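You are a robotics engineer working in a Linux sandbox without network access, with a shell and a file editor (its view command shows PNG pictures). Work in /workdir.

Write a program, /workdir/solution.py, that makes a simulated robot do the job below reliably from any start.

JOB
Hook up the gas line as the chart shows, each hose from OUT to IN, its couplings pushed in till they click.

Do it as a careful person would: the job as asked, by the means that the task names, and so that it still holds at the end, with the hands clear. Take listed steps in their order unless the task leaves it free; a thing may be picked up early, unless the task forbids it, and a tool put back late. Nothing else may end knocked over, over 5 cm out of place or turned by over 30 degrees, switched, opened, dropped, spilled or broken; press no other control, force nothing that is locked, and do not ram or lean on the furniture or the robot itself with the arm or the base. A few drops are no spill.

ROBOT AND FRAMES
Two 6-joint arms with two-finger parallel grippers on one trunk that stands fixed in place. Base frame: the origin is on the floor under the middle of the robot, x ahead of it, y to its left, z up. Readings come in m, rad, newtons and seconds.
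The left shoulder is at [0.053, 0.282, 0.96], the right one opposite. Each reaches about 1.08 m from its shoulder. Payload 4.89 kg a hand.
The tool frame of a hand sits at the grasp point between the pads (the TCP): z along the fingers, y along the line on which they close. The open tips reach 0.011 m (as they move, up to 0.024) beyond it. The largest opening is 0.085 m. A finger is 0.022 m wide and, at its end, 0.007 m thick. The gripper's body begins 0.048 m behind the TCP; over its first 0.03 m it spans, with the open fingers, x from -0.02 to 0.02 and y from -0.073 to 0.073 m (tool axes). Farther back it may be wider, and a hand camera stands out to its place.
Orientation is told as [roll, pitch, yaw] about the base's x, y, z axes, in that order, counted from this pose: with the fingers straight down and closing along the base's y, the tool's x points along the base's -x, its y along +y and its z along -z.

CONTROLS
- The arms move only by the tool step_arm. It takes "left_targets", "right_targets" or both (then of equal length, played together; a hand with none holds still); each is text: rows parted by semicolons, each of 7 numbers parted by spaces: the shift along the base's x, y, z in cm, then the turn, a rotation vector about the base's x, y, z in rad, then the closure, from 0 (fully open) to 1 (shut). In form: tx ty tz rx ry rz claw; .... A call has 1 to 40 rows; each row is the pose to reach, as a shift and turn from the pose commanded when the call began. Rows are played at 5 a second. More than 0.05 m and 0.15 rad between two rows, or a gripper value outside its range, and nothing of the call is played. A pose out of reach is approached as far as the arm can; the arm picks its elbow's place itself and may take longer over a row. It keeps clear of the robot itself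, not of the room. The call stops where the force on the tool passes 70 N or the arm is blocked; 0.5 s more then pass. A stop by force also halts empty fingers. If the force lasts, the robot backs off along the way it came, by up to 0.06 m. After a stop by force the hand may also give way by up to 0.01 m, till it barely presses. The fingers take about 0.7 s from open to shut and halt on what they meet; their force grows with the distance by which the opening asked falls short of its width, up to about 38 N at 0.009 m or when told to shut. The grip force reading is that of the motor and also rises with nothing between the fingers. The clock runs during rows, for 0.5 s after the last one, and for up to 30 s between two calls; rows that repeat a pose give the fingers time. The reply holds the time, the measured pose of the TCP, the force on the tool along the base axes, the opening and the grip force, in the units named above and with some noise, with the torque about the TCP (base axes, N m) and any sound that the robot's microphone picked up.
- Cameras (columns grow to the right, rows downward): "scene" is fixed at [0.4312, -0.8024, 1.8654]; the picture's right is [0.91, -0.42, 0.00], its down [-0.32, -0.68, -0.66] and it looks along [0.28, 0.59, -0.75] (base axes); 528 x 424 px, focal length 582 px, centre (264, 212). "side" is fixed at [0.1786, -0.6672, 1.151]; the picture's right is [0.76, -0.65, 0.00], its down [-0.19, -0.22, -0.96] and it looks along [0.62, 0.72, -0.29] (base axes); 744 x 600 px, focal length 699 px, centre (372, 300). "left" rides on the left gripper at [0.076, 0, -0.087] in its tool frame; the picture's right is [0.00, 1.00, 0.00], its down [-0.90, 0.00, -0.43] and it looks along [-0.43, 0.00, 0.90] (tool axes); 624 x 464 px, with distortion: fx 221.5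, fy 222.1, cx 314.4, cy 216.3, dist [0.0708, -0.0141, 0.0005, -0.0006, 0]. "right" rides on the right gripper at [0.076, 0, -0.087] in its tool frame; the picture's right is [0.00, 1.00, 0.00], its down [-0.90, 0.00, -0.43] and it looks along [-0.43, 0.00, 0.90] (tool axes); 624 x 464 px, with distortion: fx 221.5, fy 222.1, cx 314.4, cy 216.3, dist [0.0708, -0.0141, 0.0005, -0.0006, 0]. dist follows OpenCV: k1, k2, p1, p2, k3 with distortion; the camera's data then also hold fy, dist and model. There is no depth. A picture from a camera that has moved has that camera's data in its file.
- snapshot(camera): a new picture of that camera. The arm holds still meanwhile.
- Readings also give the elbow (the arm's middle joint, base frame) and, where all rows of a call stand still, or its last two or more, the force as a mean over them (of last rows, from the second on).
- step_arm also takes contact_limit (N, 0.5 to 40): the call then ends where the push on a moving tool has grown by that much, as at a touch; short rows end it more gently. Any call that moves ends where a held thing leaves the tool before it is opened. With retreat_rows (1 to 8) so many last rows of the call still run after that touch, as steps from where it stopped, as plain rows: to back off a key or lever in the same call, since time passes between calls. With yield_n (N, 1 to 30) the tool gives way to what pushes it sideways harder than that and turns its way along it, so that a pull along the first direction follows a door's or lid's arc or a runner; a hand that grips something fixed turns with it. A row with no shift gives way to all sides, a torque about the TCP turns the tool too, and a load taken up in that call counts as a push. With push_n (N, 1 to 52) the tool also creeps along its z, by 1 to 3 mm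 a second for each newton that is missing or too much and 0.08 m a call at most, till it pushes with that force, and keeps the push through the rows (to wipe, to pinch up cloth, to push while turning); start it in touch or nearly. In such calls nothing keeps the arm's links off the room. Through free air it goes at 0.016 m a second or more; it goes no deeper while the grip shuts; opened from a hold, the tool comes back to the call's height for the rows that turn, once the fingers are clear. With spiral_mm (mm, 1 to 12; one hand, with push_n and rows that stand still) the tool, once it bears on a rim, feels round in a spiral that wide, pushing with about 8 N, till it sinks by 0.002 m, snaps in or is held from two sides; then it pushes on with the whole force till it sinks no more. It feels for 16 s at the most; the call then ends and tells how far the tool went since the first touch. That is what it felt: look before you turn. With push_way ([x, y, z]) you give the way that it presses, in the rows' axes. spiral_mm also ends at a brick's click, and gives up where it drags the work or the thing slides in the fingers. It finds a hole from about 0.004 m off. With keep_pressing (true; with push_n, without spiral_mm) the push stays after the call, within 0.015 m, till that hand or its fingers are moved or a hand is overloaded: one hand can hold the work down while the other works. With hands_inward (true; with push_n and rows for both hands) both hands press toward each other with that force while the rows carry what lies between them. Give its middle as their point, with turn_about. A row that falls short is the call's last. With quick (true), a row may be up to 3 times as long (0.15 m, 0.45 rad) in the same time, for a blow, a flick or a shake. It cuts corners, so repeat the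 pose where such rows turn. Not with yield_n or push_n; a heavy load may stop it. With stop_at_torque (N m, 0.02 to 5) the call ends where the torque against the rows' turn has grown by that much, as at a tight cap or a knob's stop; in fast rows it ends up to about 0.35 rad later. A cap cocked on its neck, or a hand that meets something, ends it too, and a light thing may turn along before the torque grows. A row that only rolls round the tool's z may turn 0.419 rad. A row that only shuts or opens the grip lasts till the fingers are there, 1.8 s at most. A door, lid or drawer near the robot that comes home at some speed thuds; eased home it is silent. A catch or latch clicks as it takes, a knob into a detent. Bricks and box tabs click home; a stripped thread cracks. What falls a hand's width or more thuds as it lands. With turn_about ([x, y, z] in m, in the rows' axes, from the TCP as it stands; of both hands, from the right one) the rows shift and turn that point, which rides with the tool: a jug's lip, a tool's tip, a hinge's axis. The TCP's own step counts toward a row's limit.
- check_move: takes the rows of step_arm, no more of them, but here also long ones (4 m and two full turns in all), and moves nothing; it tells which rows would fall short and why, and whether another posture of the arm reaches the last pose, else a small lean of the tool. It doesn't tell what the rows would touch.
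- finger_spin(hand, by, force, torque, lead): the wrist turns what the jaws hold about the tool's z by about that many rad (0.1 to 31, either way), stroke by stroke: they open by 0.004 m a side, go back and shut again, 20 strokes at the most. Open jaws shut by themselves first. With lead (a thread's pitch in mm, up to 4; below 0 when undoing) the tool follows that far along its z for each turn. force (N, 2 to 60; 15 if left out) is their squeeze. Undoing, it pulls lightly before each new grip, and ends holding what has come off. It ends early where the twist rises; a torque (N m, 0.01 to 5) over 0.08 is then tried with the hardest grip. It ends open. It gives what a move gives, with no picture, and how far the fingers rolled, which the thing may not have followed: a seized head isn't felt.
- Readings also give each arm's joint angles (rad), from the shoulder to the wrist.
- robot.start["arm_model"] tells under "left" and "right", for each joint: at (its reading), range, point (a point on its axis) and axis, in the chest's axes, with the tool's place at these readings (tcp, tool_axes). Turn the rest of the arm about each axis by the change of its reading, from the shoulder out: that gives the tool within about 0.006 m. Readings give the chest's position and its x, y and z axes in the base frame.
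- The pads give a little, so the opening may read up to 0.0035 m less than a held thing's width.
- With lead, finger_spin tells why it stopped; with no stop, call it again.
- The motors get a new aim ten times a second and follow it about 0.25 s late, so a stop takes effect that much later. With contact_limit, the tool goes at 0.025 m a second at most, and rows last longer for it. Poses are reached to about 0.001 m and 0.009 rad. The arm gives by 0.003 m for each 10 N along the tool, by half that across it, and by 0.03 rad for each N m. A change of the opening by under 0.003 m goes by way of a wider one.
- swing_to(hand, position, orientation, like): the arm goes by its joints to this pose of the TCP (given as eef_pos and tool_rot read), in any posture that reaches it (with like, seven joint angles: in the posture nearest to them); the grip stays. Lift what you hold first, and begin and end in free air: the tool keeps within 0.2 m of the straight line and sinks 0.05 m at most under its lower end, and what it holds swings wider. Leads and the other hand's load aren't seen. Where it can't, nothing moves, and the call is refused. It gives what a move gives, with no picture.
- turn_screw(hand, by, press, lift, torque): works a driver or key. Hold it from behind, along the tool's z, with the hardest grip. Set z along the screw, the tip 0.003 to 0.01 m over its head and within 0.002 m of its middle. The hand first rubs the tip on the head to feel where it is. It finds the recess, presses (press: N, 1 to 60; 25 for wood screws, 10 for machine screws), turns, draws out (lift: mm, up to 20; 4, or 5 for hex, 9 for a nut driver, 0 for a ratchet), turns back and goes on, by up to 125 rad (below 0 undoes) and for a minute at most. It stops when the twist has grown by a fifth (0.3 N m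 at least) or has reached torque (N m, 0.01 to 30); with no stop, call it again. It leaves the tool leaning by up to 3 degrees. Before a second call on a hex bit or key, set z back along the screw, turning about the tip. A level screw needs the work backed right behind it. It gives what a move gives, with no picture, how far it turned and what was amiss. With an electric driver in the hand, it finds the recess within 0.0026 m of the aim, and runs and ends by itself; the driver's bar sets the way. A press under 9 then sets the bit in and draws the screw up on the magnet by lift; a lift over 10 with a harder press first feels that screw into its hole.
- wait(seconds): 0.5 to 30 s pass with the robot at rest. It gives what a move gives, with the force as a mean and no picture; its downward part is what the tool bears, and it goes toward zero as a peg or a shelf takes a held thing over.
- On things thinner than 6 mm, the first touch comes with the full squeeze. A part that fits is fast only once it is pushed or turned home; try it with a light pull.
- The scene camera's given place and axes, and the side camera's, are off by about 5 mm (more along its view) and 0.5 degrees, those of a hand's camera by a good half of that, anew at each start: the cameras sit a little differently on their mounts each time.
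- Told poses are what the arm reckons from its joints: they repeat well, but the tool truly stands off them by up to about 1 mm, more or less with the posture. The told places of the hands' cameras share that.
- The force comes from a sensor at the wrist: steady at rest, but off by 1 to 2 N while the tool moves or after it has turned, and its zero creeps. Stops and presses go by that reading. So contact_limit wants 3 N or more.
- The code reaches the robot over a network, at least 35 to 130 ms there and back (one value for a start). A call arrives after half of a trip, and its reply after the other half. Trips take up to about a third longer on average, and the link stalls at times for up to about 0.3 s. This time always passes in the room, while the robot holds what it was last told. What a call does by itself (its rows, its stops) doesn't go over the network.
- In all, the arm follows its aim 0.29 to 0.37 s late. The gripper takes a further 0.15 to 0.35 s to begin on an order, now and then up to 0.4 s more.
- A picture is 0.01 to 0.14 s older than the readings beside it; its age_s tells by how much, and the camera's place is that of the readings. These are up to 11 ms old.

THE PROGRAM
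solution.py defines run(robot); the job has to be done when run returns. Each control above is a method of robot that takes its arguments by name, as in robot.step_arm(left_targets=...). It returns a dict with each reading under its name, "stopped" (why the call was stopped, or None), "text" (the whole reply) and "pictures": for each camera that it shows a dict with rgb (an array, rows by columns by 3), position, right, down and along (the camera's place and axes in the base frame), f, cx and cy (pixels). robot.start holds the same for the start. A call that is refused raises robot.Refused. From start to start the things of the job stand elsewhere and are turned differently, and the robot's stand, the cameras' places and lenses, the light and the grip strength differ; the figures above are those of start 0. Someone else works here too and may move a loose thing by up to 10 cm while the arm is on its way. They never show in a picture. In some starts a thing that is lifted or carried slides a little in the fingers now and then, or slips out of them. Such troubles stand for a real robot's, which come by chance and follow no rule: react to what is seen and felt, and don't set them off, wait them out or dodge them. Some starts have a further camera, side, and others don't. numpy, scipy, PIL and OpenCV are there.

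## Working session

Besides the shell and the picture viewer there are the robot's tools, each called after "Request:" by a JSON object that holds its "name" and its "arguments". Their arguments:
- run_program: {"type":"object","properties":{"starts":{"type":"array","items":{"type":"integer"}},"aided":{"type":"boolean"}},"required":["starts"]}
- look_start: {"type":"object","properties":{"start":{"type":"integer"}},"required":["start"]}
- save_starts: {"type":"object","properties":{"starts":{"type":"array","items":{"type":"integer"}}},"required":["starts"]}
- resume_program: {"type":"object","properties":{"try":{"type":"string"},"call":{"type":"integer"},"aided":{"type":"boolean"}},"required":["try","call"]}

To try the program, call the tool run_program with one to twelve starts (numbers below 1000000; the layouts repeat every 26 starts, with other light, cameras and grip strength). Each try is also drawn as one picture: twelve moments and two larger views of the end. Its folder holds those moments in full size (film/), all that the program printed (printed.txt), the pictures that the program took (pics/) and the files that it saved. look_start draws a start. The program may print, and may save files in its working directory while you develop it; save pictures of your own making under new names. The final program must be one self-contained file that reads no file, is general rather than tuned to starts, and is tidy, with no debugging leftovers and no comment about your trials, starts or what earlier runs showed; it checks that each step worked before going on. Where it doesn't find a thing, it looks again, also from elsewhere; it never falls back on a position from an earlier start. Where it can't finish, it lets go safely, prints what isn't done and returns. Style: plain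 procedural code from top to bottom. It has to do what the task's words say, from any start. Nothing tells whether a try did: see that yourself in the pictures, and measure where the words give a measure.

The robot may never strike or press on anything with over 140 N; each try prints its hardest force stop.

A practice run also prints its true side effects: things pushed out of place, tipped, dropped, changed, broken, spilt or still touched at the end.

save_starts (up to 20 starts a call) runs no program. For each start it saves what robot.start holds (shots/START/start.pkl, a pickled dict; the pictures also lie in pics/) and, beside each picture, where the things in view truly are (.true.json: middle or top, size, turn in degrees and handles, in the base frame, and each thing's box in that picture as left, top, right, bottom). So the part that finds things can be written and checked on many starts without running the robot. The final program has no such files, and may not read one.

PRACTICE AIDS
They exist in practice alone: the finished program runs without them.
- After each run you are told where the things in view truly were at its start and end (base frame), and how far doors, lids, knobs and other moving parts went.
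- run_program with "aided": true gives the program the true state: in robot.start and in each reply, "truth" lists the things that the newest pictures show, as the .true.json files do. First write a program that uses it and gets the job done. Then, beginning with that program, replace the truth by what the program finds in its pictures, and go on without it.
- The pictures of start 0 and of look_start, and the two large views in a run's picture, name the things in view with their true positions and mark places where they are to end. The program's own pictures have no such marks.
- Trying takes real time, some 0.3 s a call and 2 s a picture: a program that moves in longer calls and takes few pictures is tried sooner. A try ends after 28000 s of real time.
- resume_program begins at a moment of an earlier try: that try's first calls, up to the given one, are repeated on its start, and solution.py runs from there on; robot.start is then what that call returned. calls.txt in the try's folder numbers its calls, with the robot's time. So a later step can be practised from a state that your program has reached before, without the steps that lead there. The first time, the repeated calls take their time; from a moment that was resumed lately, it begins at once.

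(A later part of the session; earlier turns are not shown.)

View /workdir/v/side_0.png

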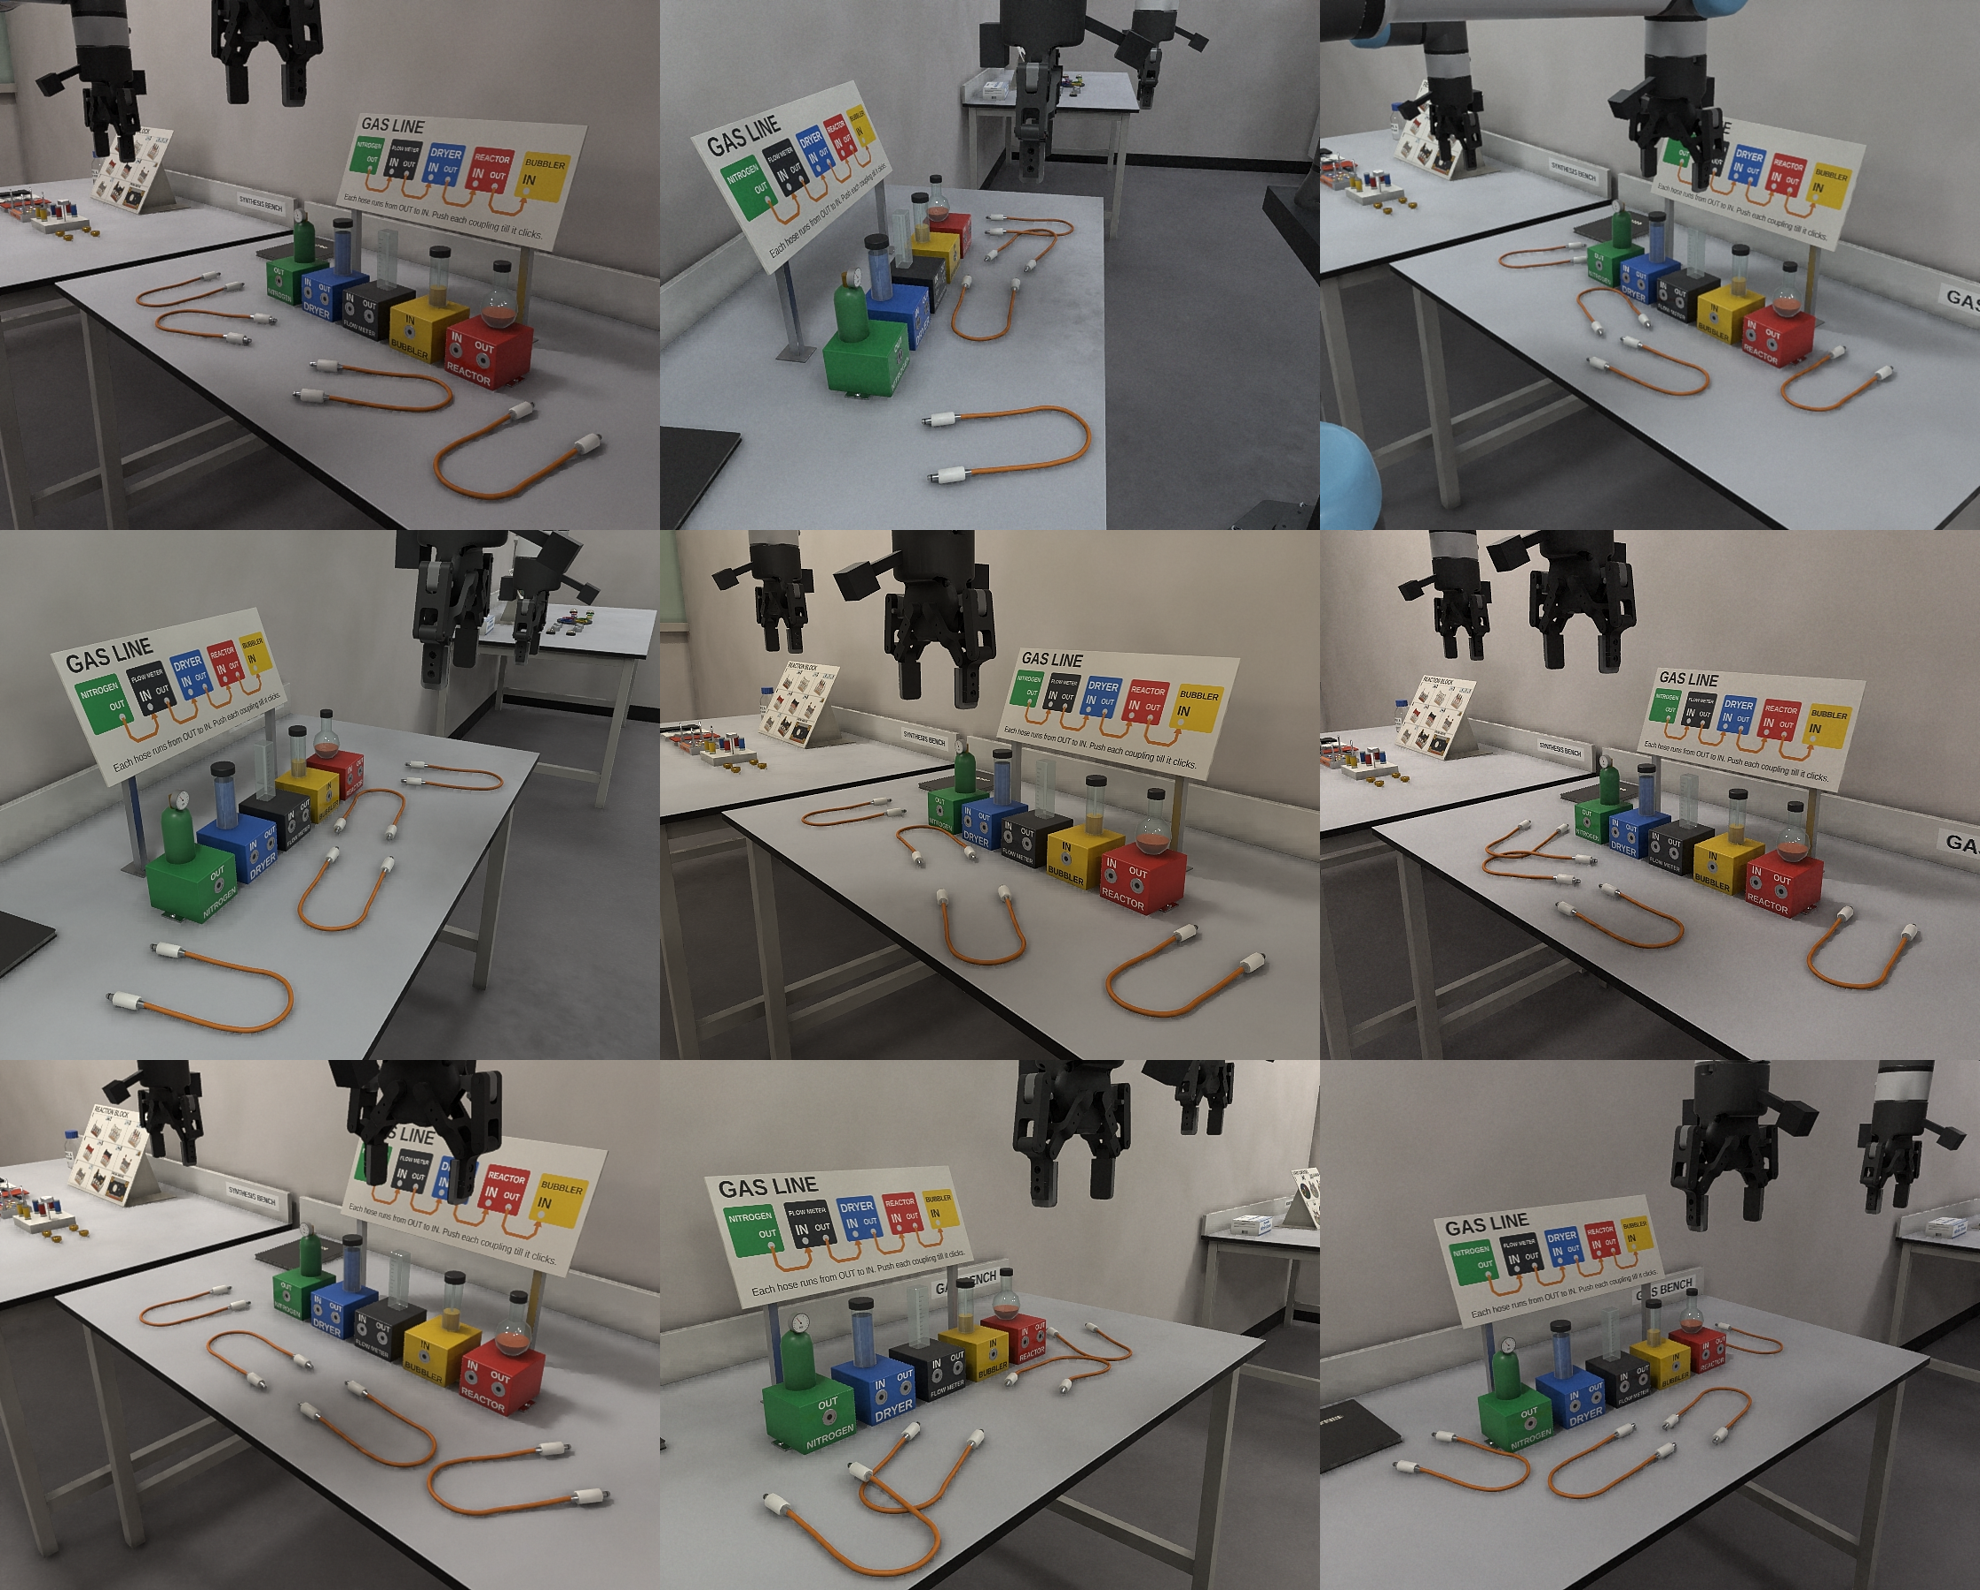

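View /workdir/v/side_9.png

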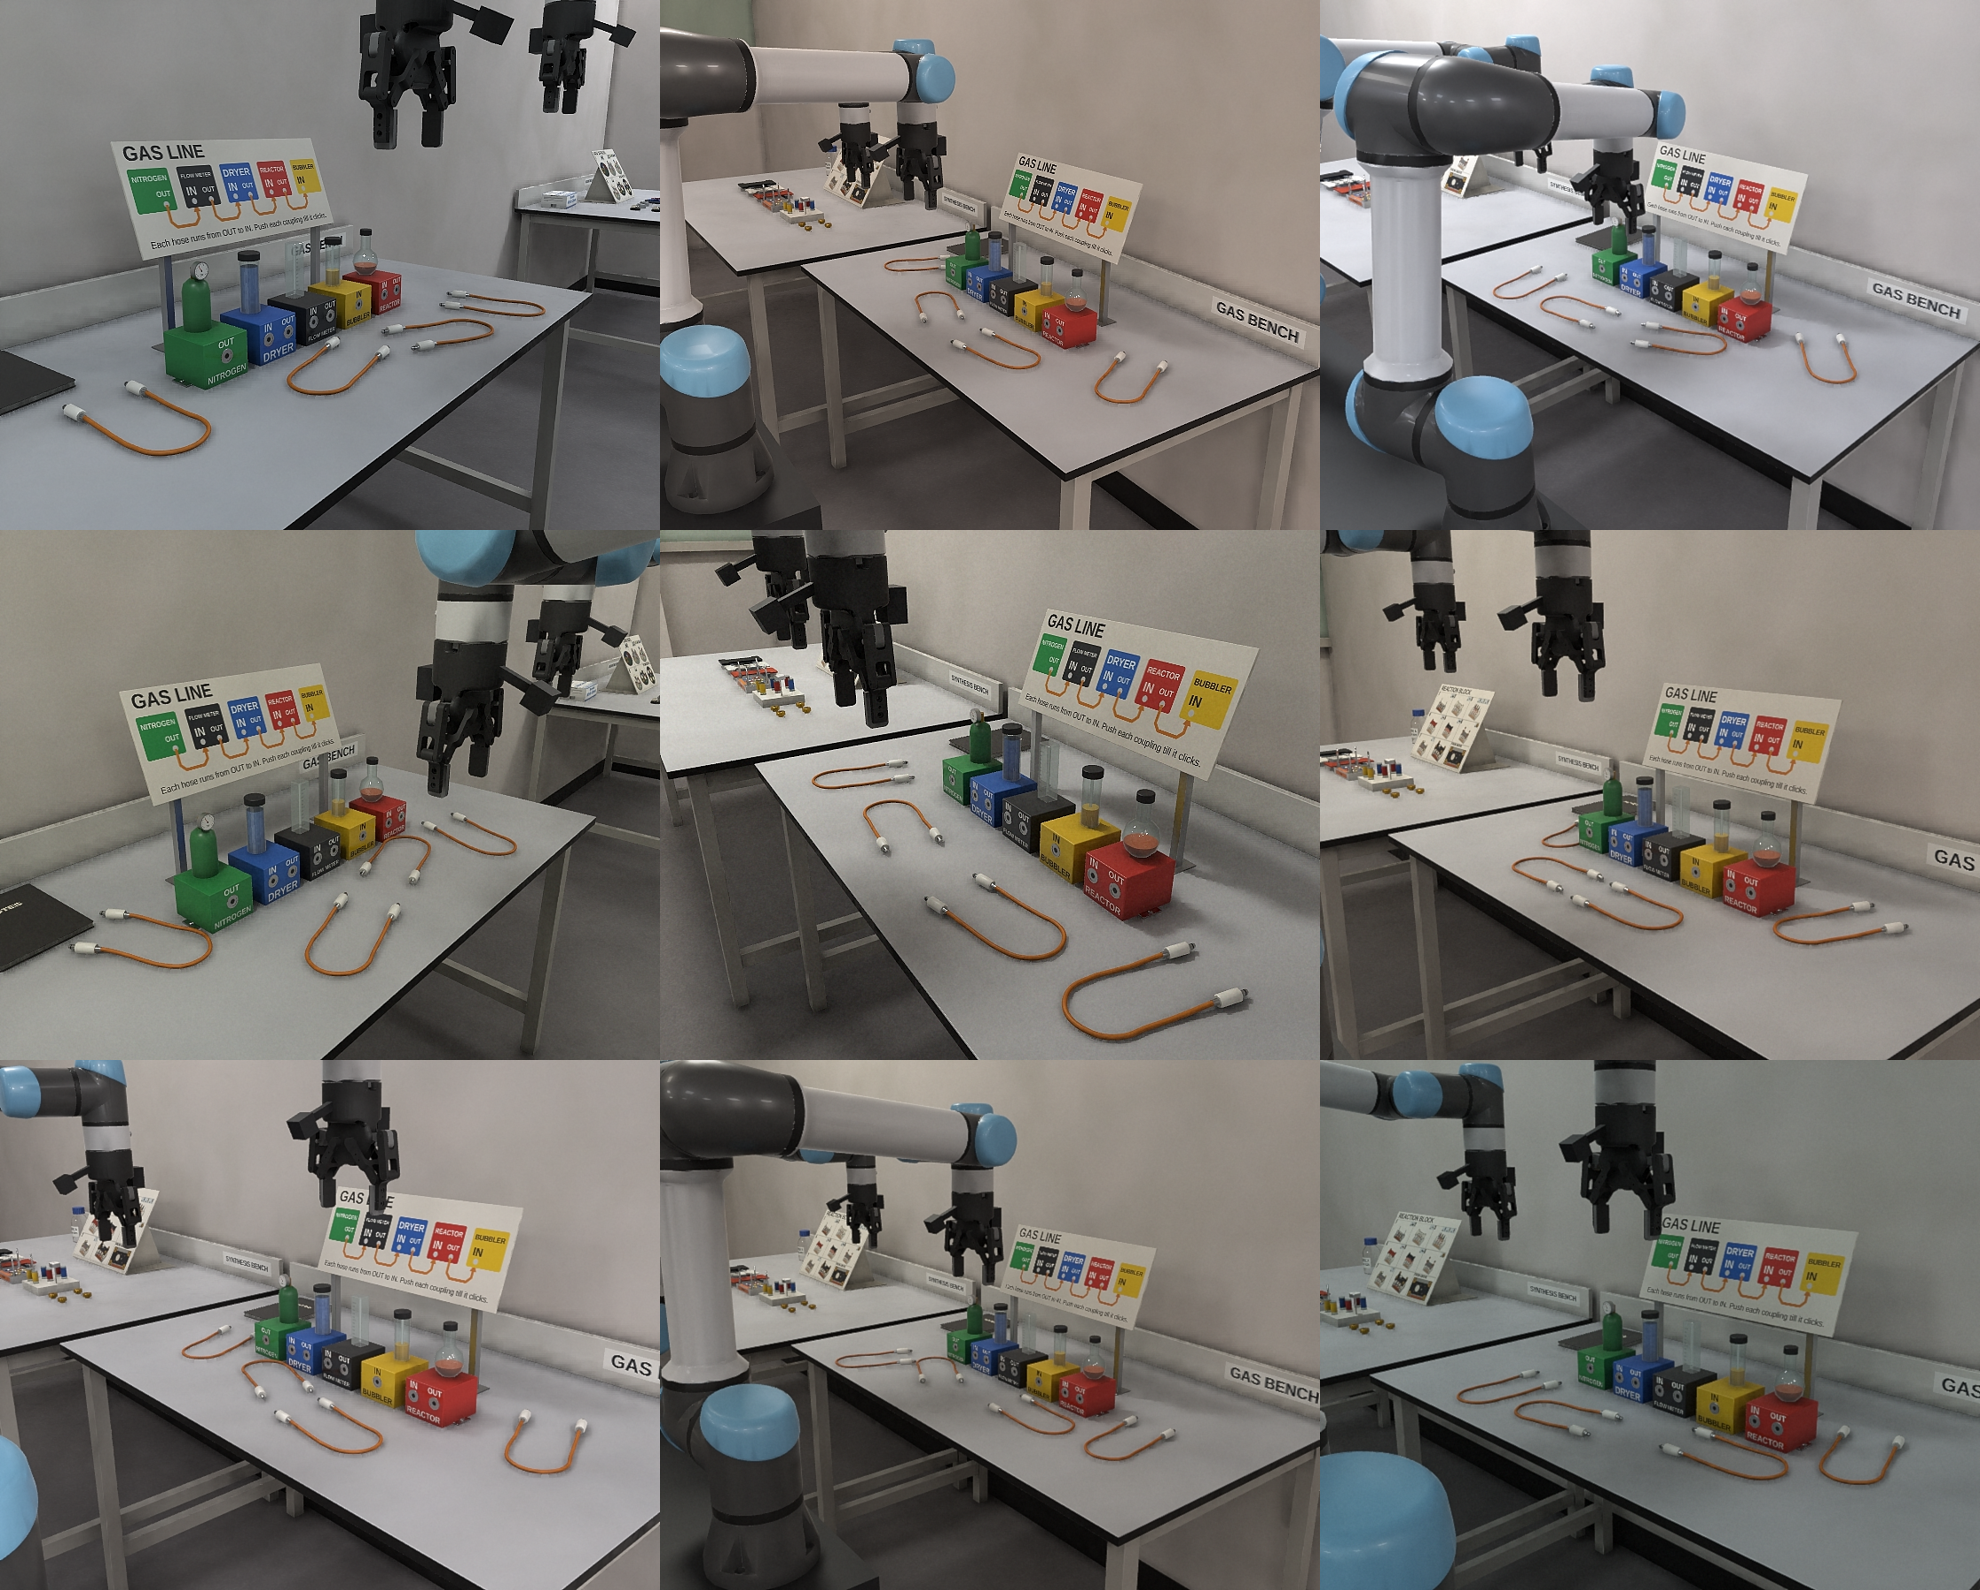

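View /workdir/v/side_18.png

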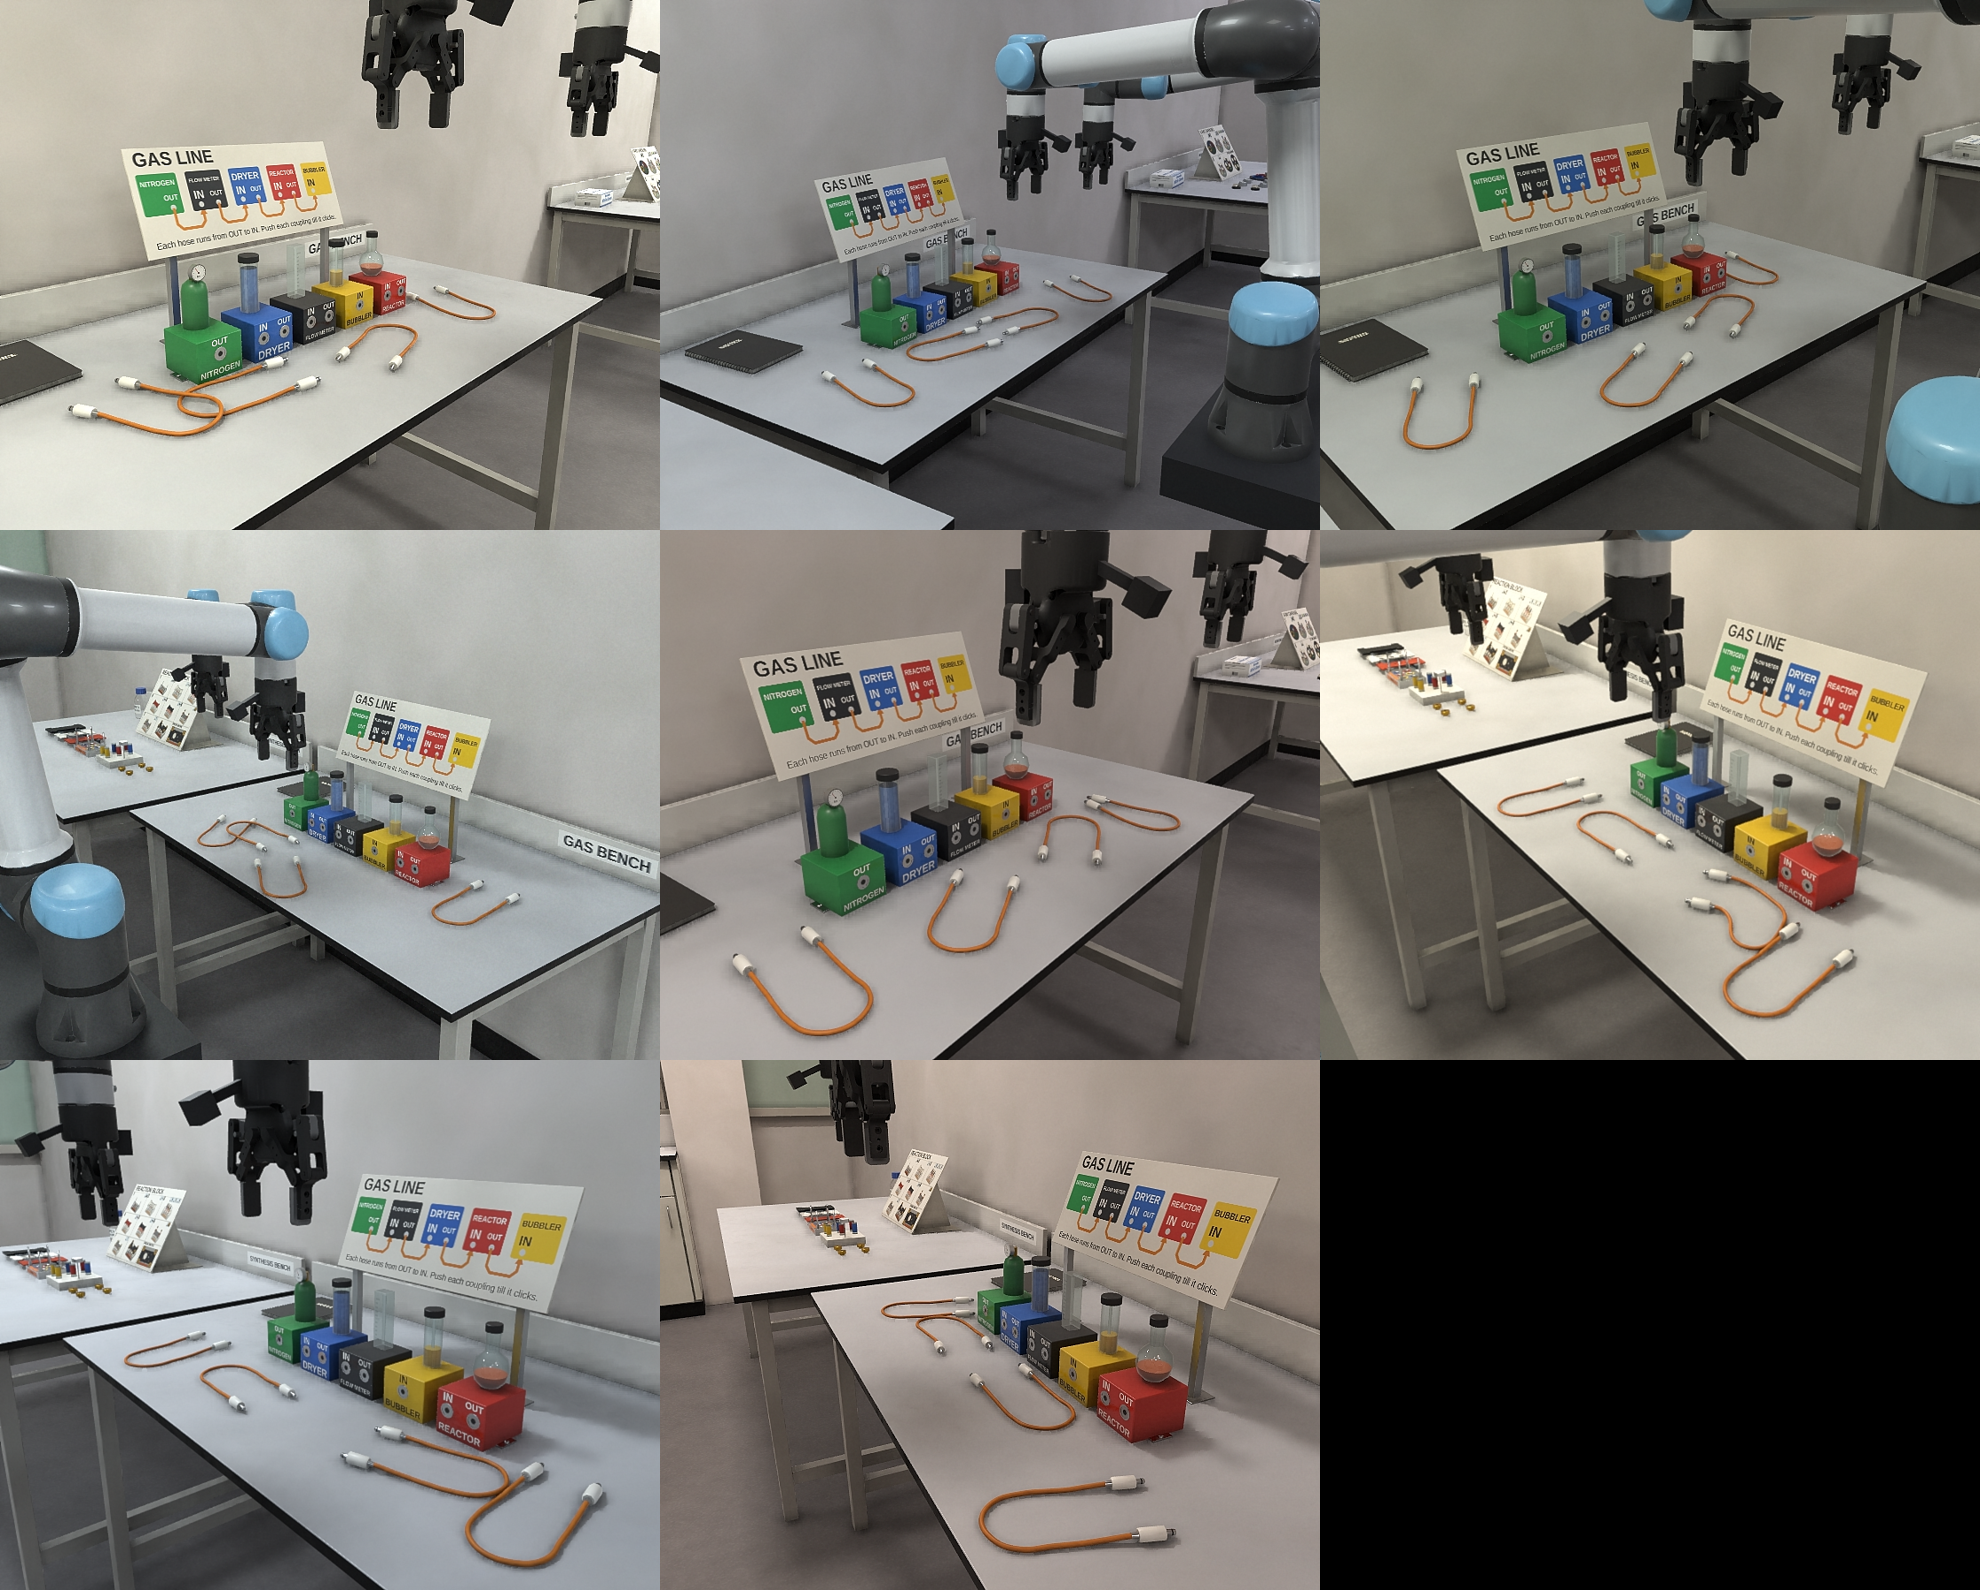

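```bash
cd /workdir; python3 -c "
import pickle,json,numpy as np
for i in range(26):
    d=pickle.load(open(f'shots/{i}/start.pkl','rb'))
    T={}
    for c in ['scene','side','left','right']:
        for t in json.load(open(f'shots/{i}/pics/000_{c}.true.json'))['things']:
            T[(t['name'],tuple(t['centre']))]=t
    print(i,d['left_eef_pos'],d['left_tool_rot'],d['right_eef_pos'],d['right_tool_rot'],d['pictures']['left']['f'],d['pictures']['right']['f'])
    print('   ',[ (tuple(t['centre']),t['yaw']) for k,t in T.items() if 'coupl' in k[0]], set(k[0] for k in T))
" | sed 's/, /,/g' | cut -c1-400
python3 -c "
from PIL import Image
im=Image.open('shots/3/pics/000_side.png').crop((100,200,500,560)).resize((1400,1260),Image.LANCZOS); im.save('v/a.png')
ims=[Image.open(f'shots/{i}/pics/000_{c}.png') for i in (1,7,18) for c in ('left','right')]
W=Image.new('RGB',(624*2,464*3))
for k,im in enumerate(ims): W.paste(im,((k%2)*624,(k//2)*464))
W.save('v/b.png')
"
```

```text
0 [0.5546,0.2607,1.0469] [0.0,0.0,0.0] [0.538,-0.1568,1.1392] [0.0,0.0,0.0] 221.5 221.5
    [((0.839,0.495,0.733),-91.0),((0.838,0.399,0.733),-91.0),((0.779,0.205,0.733),-153.0),((0.694,0.161,0.733),-153.0),((0.844,-0.286,0.733),-95.0),((0.835,-0.381,0.733),-95.0),((0.661,-0.072,0.733),36.0),((0.738,-0.015,0.733),36.0)] {'amber hose','hose coupling'}
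1 [0.6716,0.3746,1.1002] [0.0,0.0,0.0] [0.5269,-0.1904,1.0657] [0.0,0.0,0.0] 221.5 221.5
    [((0.753,0.451,0.733),-69.0),((0.787,0.361,0.733),-69.0),((0.837,-0.024,0.733),-177.0),((0.741,-0.028,0.733),-177.0),((0.824,-0.278,0.734),-82.0),((0.838,-0.371,0.733),-83.0),((0.723,-0.114,0.733),-16.0),((0.811,-0.148,0.733),-19.0)] {'amber hose','hose coupling'}
2 [0.5717,0.2581,1.0504] [0.0,0.0,0.0] [0.5835,-0.2949,1.1343] [0.0,0.0,0.0] 221.5 221.5
    [((0.956,0.433,0.733),-120.0),((0.909,0.349,0.733),-120.0),((0.81,0.012,0.733),158.0),((0.721,0.048,0.733),158.0),((0.986,-0.312,0.733),-90.0),((0.985,-0.408,0.733),-90.0),((0.639,-0.055,0.733),12.0),((0.733,-0.036,0.733),12.0)] {'amber hose','hose coupling'}
3 [0.5424,0.3189,1.1315] [0.0,0.0,0.0] [0.5642,-0.1957,1.0435] [-0.002,0.002,0.0] 221.5 221.5
    [((0.852,0.489,0.733),-79.0),((0.87,0.395,0.733),-79.0),((0.79,0.076,0.733),-172.0),((0.695,0.063,0.733),-172.0),((0.778,-0.277,0.733),-74.0),((0.804,-0.369,0.733),-74.0),((0.732,-0.043,0.733),11.0),((0.827,-0.024,0.733),11.0)] {'amber hose','hose coupling'}
4 [0.5868,0.3134,1.0997] [0.0,0.0,0.0] [0.5248,-0.1972,1.0707] [0.0,0.002,0.0] 221.5 221.5
    [((0.872,0.516,0.733),-103.0),((0.851,0.422,0.733),-103.0),((0.822,0.122,0.733),155.0),((0.735,0.163,0.733),155.0),((0.858,-0.295,0.733),-92.0),((0.855,-0.39,0.733),-92.0),((0.674,0.008,0.733),-32.0),((0.755,-0.044,0.733),-32.0)] {'amber hose','hose coupling'}
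5 [0.6329,0.2626,1.1271] [0.0,0.0,0.0] [0.5248,-0.1972,1.1351] [0.0,0.0,0.0] 221.5 221.5
    [((0.818,0.395,0.733),-64.0),((0.864,0.312,0.733),-65.0),((0.784,0.133,0.733),-150.0),((0.702,0.083,0.733),-151.0),((0.936,-0.333,0.733),-83.0),((0.949,-0.428,0.733),-83.0),((0.633,-0.006,0.733),2.0),((0.729,-0.003,0.733),2.0)] {'amber hose','hose coupling'}
6 [0.6643,0.3,1.0683] [0.0,0.0,0.0] [0.5791,-0.2551,1.1335] [0.0,0.0,0.0] 221.5 221.5
    [((0.839,0.466,0.733),-102.0),((0.819,0.372,0.733),-102.0),((0.756,0.104,0.733),176.0),((0.66,0.11,0.733),176.0),((0.841,-0.312,0.733),-125.0),((0.787,-0.391,0.733),-125.0),((0.664,-0.013,0.733),-3.0),((0.76,-0.018,0.733),-3.0)] {'amber hose','hose coupling'}
7 [0.5038,0.2461,1.0901] [0.0,0.0,0.0] [0.5849,-0.207,1.1501] [-0.002,0.0,0.004] 221.5 221.5
    [((0.783,0.416,0.733),-90.0),((0.761,0.314,0.739),-94.0),((0.805,0.189,0.733),-156.0),((0.719,0.146,0.733),-157.0),((0.93,-0.33,0.733),-118.0),((0.885,-0.414,0.733),-118.0),((0.734,-0.092,0.733),22.0),((0.822,-0.056,0.733),22.0)] {'amber hose','hose coupling'}
8 [0.5146,0.2216,1.1443] [-0.001,0.002,0.0] [0.5281,-0.1876,1.1175] [0.0,0.0,0.0] 221.5 221.5
    [((0.94,0.464,0.733),-61.0),((0.987,0.38,0.733),-61.0),((0.791,0.142,0.733),-176.0),((0.695,0.136,0.733),-176.0),((1.009,-0.301,0.733),-83.0),((1.021,-0.396,0.733),-83.0),((0.664,0.036,0.733),17.0),((0.756,0.064,0.733),17.0)] {'amber hose','hose coupling'}
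9 [0.5416,0.3125,1.0985] [0.0,0.0,0.0] [0.5408,-0.1469,1.1427] [0.002,0.0,-0.002] 221.5 221.5
    [((0.943,0.488,0.733),-89.0),((0.945,0.392,0.733),-89.0),((0.834,0.064,0.733),-169.0),((0.74,0.045,0.733),-169.0),((0.773,-0.273,0.733),-72.0),((0.803,-0.364,0.733),-72.0),((0.7,-0.024,0.733),-24.0),((0.788,-0.063,0.733),-24.0)] {'amber hose','hose coupling'}
10 [0.6139,0.3121,1.0547] [0.0,0.0,0.0] [0.5318,-0.1765,1.1172] [0.0,0.0,-0.002] 221.5 221.5
    [((0.97,0.496,0.733),-118.0),((0.925,0.412,0.733),-118.0),((0.769,0.07,0.733),159.0),((0.679,0.104,0.733),159.0),((0.941,-0.332,0.733),-62.0),((0.986,-0.417,0.733),-62.0),((0.673,-0.079,0.733),13.0),((0.767,-0.058,0.733),13.0)] {'amber hose','hose coupling'}
11 [0.6546,0.286,1.0959] [0.0,0.0,0.0] [0.5445,-0.1338,1.0747] [0.001,-0.002,0.0] 221.5 221.5
    [((0.784,0.47,0.733),-81.0),((0.798,0.375,0.733),-81.0),((0.756,0.111,0.733),-173.0),((0.661,0.099,0.733),-173.0),((0.972,-0.302,0.733),-47.0),((1.038,-0.372,0.733),-47.0),((0.686,-0.064,0.733),30.0),((0.769,-0.015,0.733),30.0)] {'amber hose','hose coupling'}
12 [0.5105,0.2313,1.0487] [0.0,0.0,0.0] [0.5656,-0.1861,1.0785] [0.0,0.0,-0.001] 221.5 221.5
    [((0.978,0.479,0.733),-56.0),((1.032,0.399,0.733),-56.0),((0.775,0.117,0.733),-161.0),((0.685,0.086,0.733),-161.0),((0.833,-0.268,0.733),-104.0),((0.81,-0.361,0.733),-104.0),((0.727,-0.039,0.733),21.0),((0.817,-0.004,0.733),21.0)] {'amber hose','hose coupling'}
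13 [0.5858,0.2826,1.075] [0.0,0.0,0.0] [0.5439,-0.1343,1.0684] [0.002,-0.002,0.002] 221.5 221.5
    [((0.847,0.51,0.733),-106.0),((0.821,0.417,0.733),-106.0),((0.761,0.14,0.733),171.0),((0.666,0.155,0.733),171.0),((0.882,-0.317,0.733),-99.0),((0.866,-0.412,0.733),-99.0),((0.66,-0.058,0.733),12.0),((0.754,-0.038,0.733),12.0)] {'amber hose','hose coupling'}
14 [0.572,0.3364,1.1454] [0.0,0.0,0.0] [0.5389,-0.1528,1.1345] [0.0,0.0,0.0] 221.5 221.5
    [((0.969,0.464,0.733),-61.0),((1.016,0.381,0.733),-61.0),((0.771,0.122,0.733),-179.0),((0.675,0.12,0.733),-179.0),((1.034,-0.317,0.733),-113.0),((0.997,-0.406,0.733),-113.0),((0.671,0.028,0.733),5.0),((0.767,0.037,0.733),5.0)] {'amber hose','hose coupling'}
15 [0.5149,0.2218,1.0486] [0.0,0.0,0.0] [0.6151,-0.2642,1.1469] [0.0,0.0,0.0] 221.5 221.5
    [((0.905,0.499,0.733),-71.0),((0.936,0.408,0.733),-71.0),((0.813,0.069,0.733),155.0),((0.726,0.109,0.733),155.0),((1.005,-0.3,0.733),-68.0),((1.042,-0.389,0.733),-68.0),((0.689,-0.007,0.733),-6.0),((0.784,-0.016,0.733),-6.0)] {'amber hose','hose coupling'}
16 [0.6672,0.3974,1.0644] [0.002,-0.002,0.0] [0.5423,-0.2453,1.1001] [0.002,0.0,0.0] 221.5 221.5
    [((0.79,0.427,0.733),-116.0),((0.749,0.34,0.733),-116.0),((0.788,0.143,0.733),155.0),((0.708,0.198,0.733),153.0),((0.928,-0.305,0.733),-84.0),((0.938,-0.4,0.733),-84.0),((0.736,-0.066,0.733),-1.0),((0.832,-0.067,0.733),-1.0)] {'amber hose','hose coupling'}
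17 [0.654,0.3115,1.0779] [0.0,0.0,0.0] [0.5271,-0.1899,1.1386] [0.0,0.0,0.0] 221.5 221.5
    [((0.814,0.426,0.733),-97.0),((0.802,0.331,0.733),-97.0),((0.772,0.107,0.733),-171.0),((0.677,0.092,0.733),-171.0),((1.011,-0.252,0.733),-75.0),((1.036,-0.345,0.733),-75.0),((0.734,-0.083,0.733),5.0),((0.83,-0.074,0.733),5.0)] {'amber hose','hose coupling'}
18 [0.5168,0.2176,1.1381] [-0.002,-0.002,0.003] [0.5027,-0.2481,1.1213] [0.0,0.0,0.0] 221.5 221.5
    [((0.907,0.44,0.733),-66.0),((0.945,0.353,0.733),-70.0),((0.838,0.143,0.733),171.0),((0.743,0.158,0.733),172.0),((0.89,-0.325,0.733),-102.0),((0.869,-0.419,0.733),-102.0),((0.69,0.002,0.733),21.0),((0.78,0.036,0.733),21.0)] {'amber hose','hose coupling'}
19 [0.5885,0.2303,1.0974] [-0.002,0.0,0.0] [0.6259,-0.1781,1.0571] [0.0,0.0,0.002] 221.5 221.5
    [((0.873,0.516,0.733),-105.0),((0.848,0.423,0.733),-105.0),((0.782,0.144,0.733),157.0),((0.694,0.181,0.733),157.0),((0.809,-0.287,0.733),-115.0),((0.768,-0.373,0.733),-115.0),((0.7,0.096,0.733),-16.0),((0.792,0.07,0.733),-16.0)] {'amber hose','hose coupling'}
20 [0.5109,0.2304,1.1267] [0.0,0.0,0.0] [0.5345,-0.1693,1.1454] [0.0,0.0,0.0] 221.5 221.5
    [((0.926,0.514,0.733),-124.0),((0.873,0.434,0.733),-124.0),((0.766,0.147,0.733),-158.0),((0.677,0.111,0.733),-158.0),((1.008,-0.297,0.733),-97.0),((0.996,-0.393,0.733),-97.0),((0.694,-0.046,0.733),24.0),((0.782,-0.007,0.733),24.0)] {'amber hose','hose coupling'}
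21 [0.6619,0.2908,1.0733] [0.0,0.0,0.002] [0.493,-0.2667,1.0934] [0.0,0.0,0.0] 221.5 221.5
    [((0.74,0.398,0.733),-54.0),((0.796,0.32,0.733),-54.0),((0.806,0.134,0.733),175.0),((0.711,0.142,0.733),175.0),((0.973,-0.349,0.733),-85.0),((0.982,-0.445,0.733),-85.0),((0.647,0.062,0.733),-28.0),((0.732,0.017,0.733),-28.0)] {'amber hose','hose coupling'}
22 [0.5158,0.2985,1.0995] [0.0,0.0,0.0] [0.5355,-0.1655,1.1178] [0.002,0.0,0.0] 221.5 221.5
    [((0.868,0.482,0.733),-97.0),((0.856,0.387,0.733),-97.0),((0.814,0.132,0.733),-153.0),((0.729,0.088,0.733),-153.0),((0.809,-0.288,0.733),-104.0),((0.819,-0.325,0.733),-78.0),((0.674,-0.08,0.733),30.0),((0.757,-0.033,0.733),30.0)] {'amber hose','hose coupling'}
23 [0.5358,0.2603,1.1297] [0.0,0.0,0.0] [0.5507,-0.2451,1.1409] [0.0,0.0,0.0] 221.5 221.5
    [((0.794,0.39,0.733),-96.0),((0.783,0.294,0.733),-96.0),((0.803,0.052,0.733),-177.0),((0.707,0.047,0.733),-177.0),((0.795,-0.293,0.733),-80.0),((0.812,-0.387,0.733),-80.0),((0.727,-0.154,0.733),33.0),((0.807,-0.101,0.733),33.0)] {'amber hose','hose coupling'}
24 [0.5167,0.2167,1.0471] [0.0,0.0,-0.002] [0.5772,-0.1472,1.0812] [0.002,0.0,0.002] 221.5 221.5
    [((0.8,0.507,0.733),-84.0),((0.809,0.411,0.733),-84.0),((0.775,0.119,0.733),175.0),((0.68,0.128,0.733),175.0),((0.869,-0.305,0.733),-86.0),((0.88,-0.382,0.733),-78.0),((0.71,-0.136,0.733),19.0),((0.802,-0.107,0.733),19.0)] {'amber hose','hose coupling'}
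25 [0.6295,0.3783,1.121] [0.0,0.0,0.0] [0.526,-0.1949,1.1438] [0.0,0.0,0.0] 221.5 221.5
    [((0.891,0.457,0.733),-112.0),((0.856,0.368,0.733),-112.0),((0.833,0.191,0.733),170.0),((0.739,0.208,0.733),170.0),((0.799,-0.303,0.733),-108.0),((0.77,-0.394,0.733),-108.0),((0.747,0.044,0.733),1.0),((0.843,0.045,0.733),1.0)] {'amber hose','hose coupling'}
```

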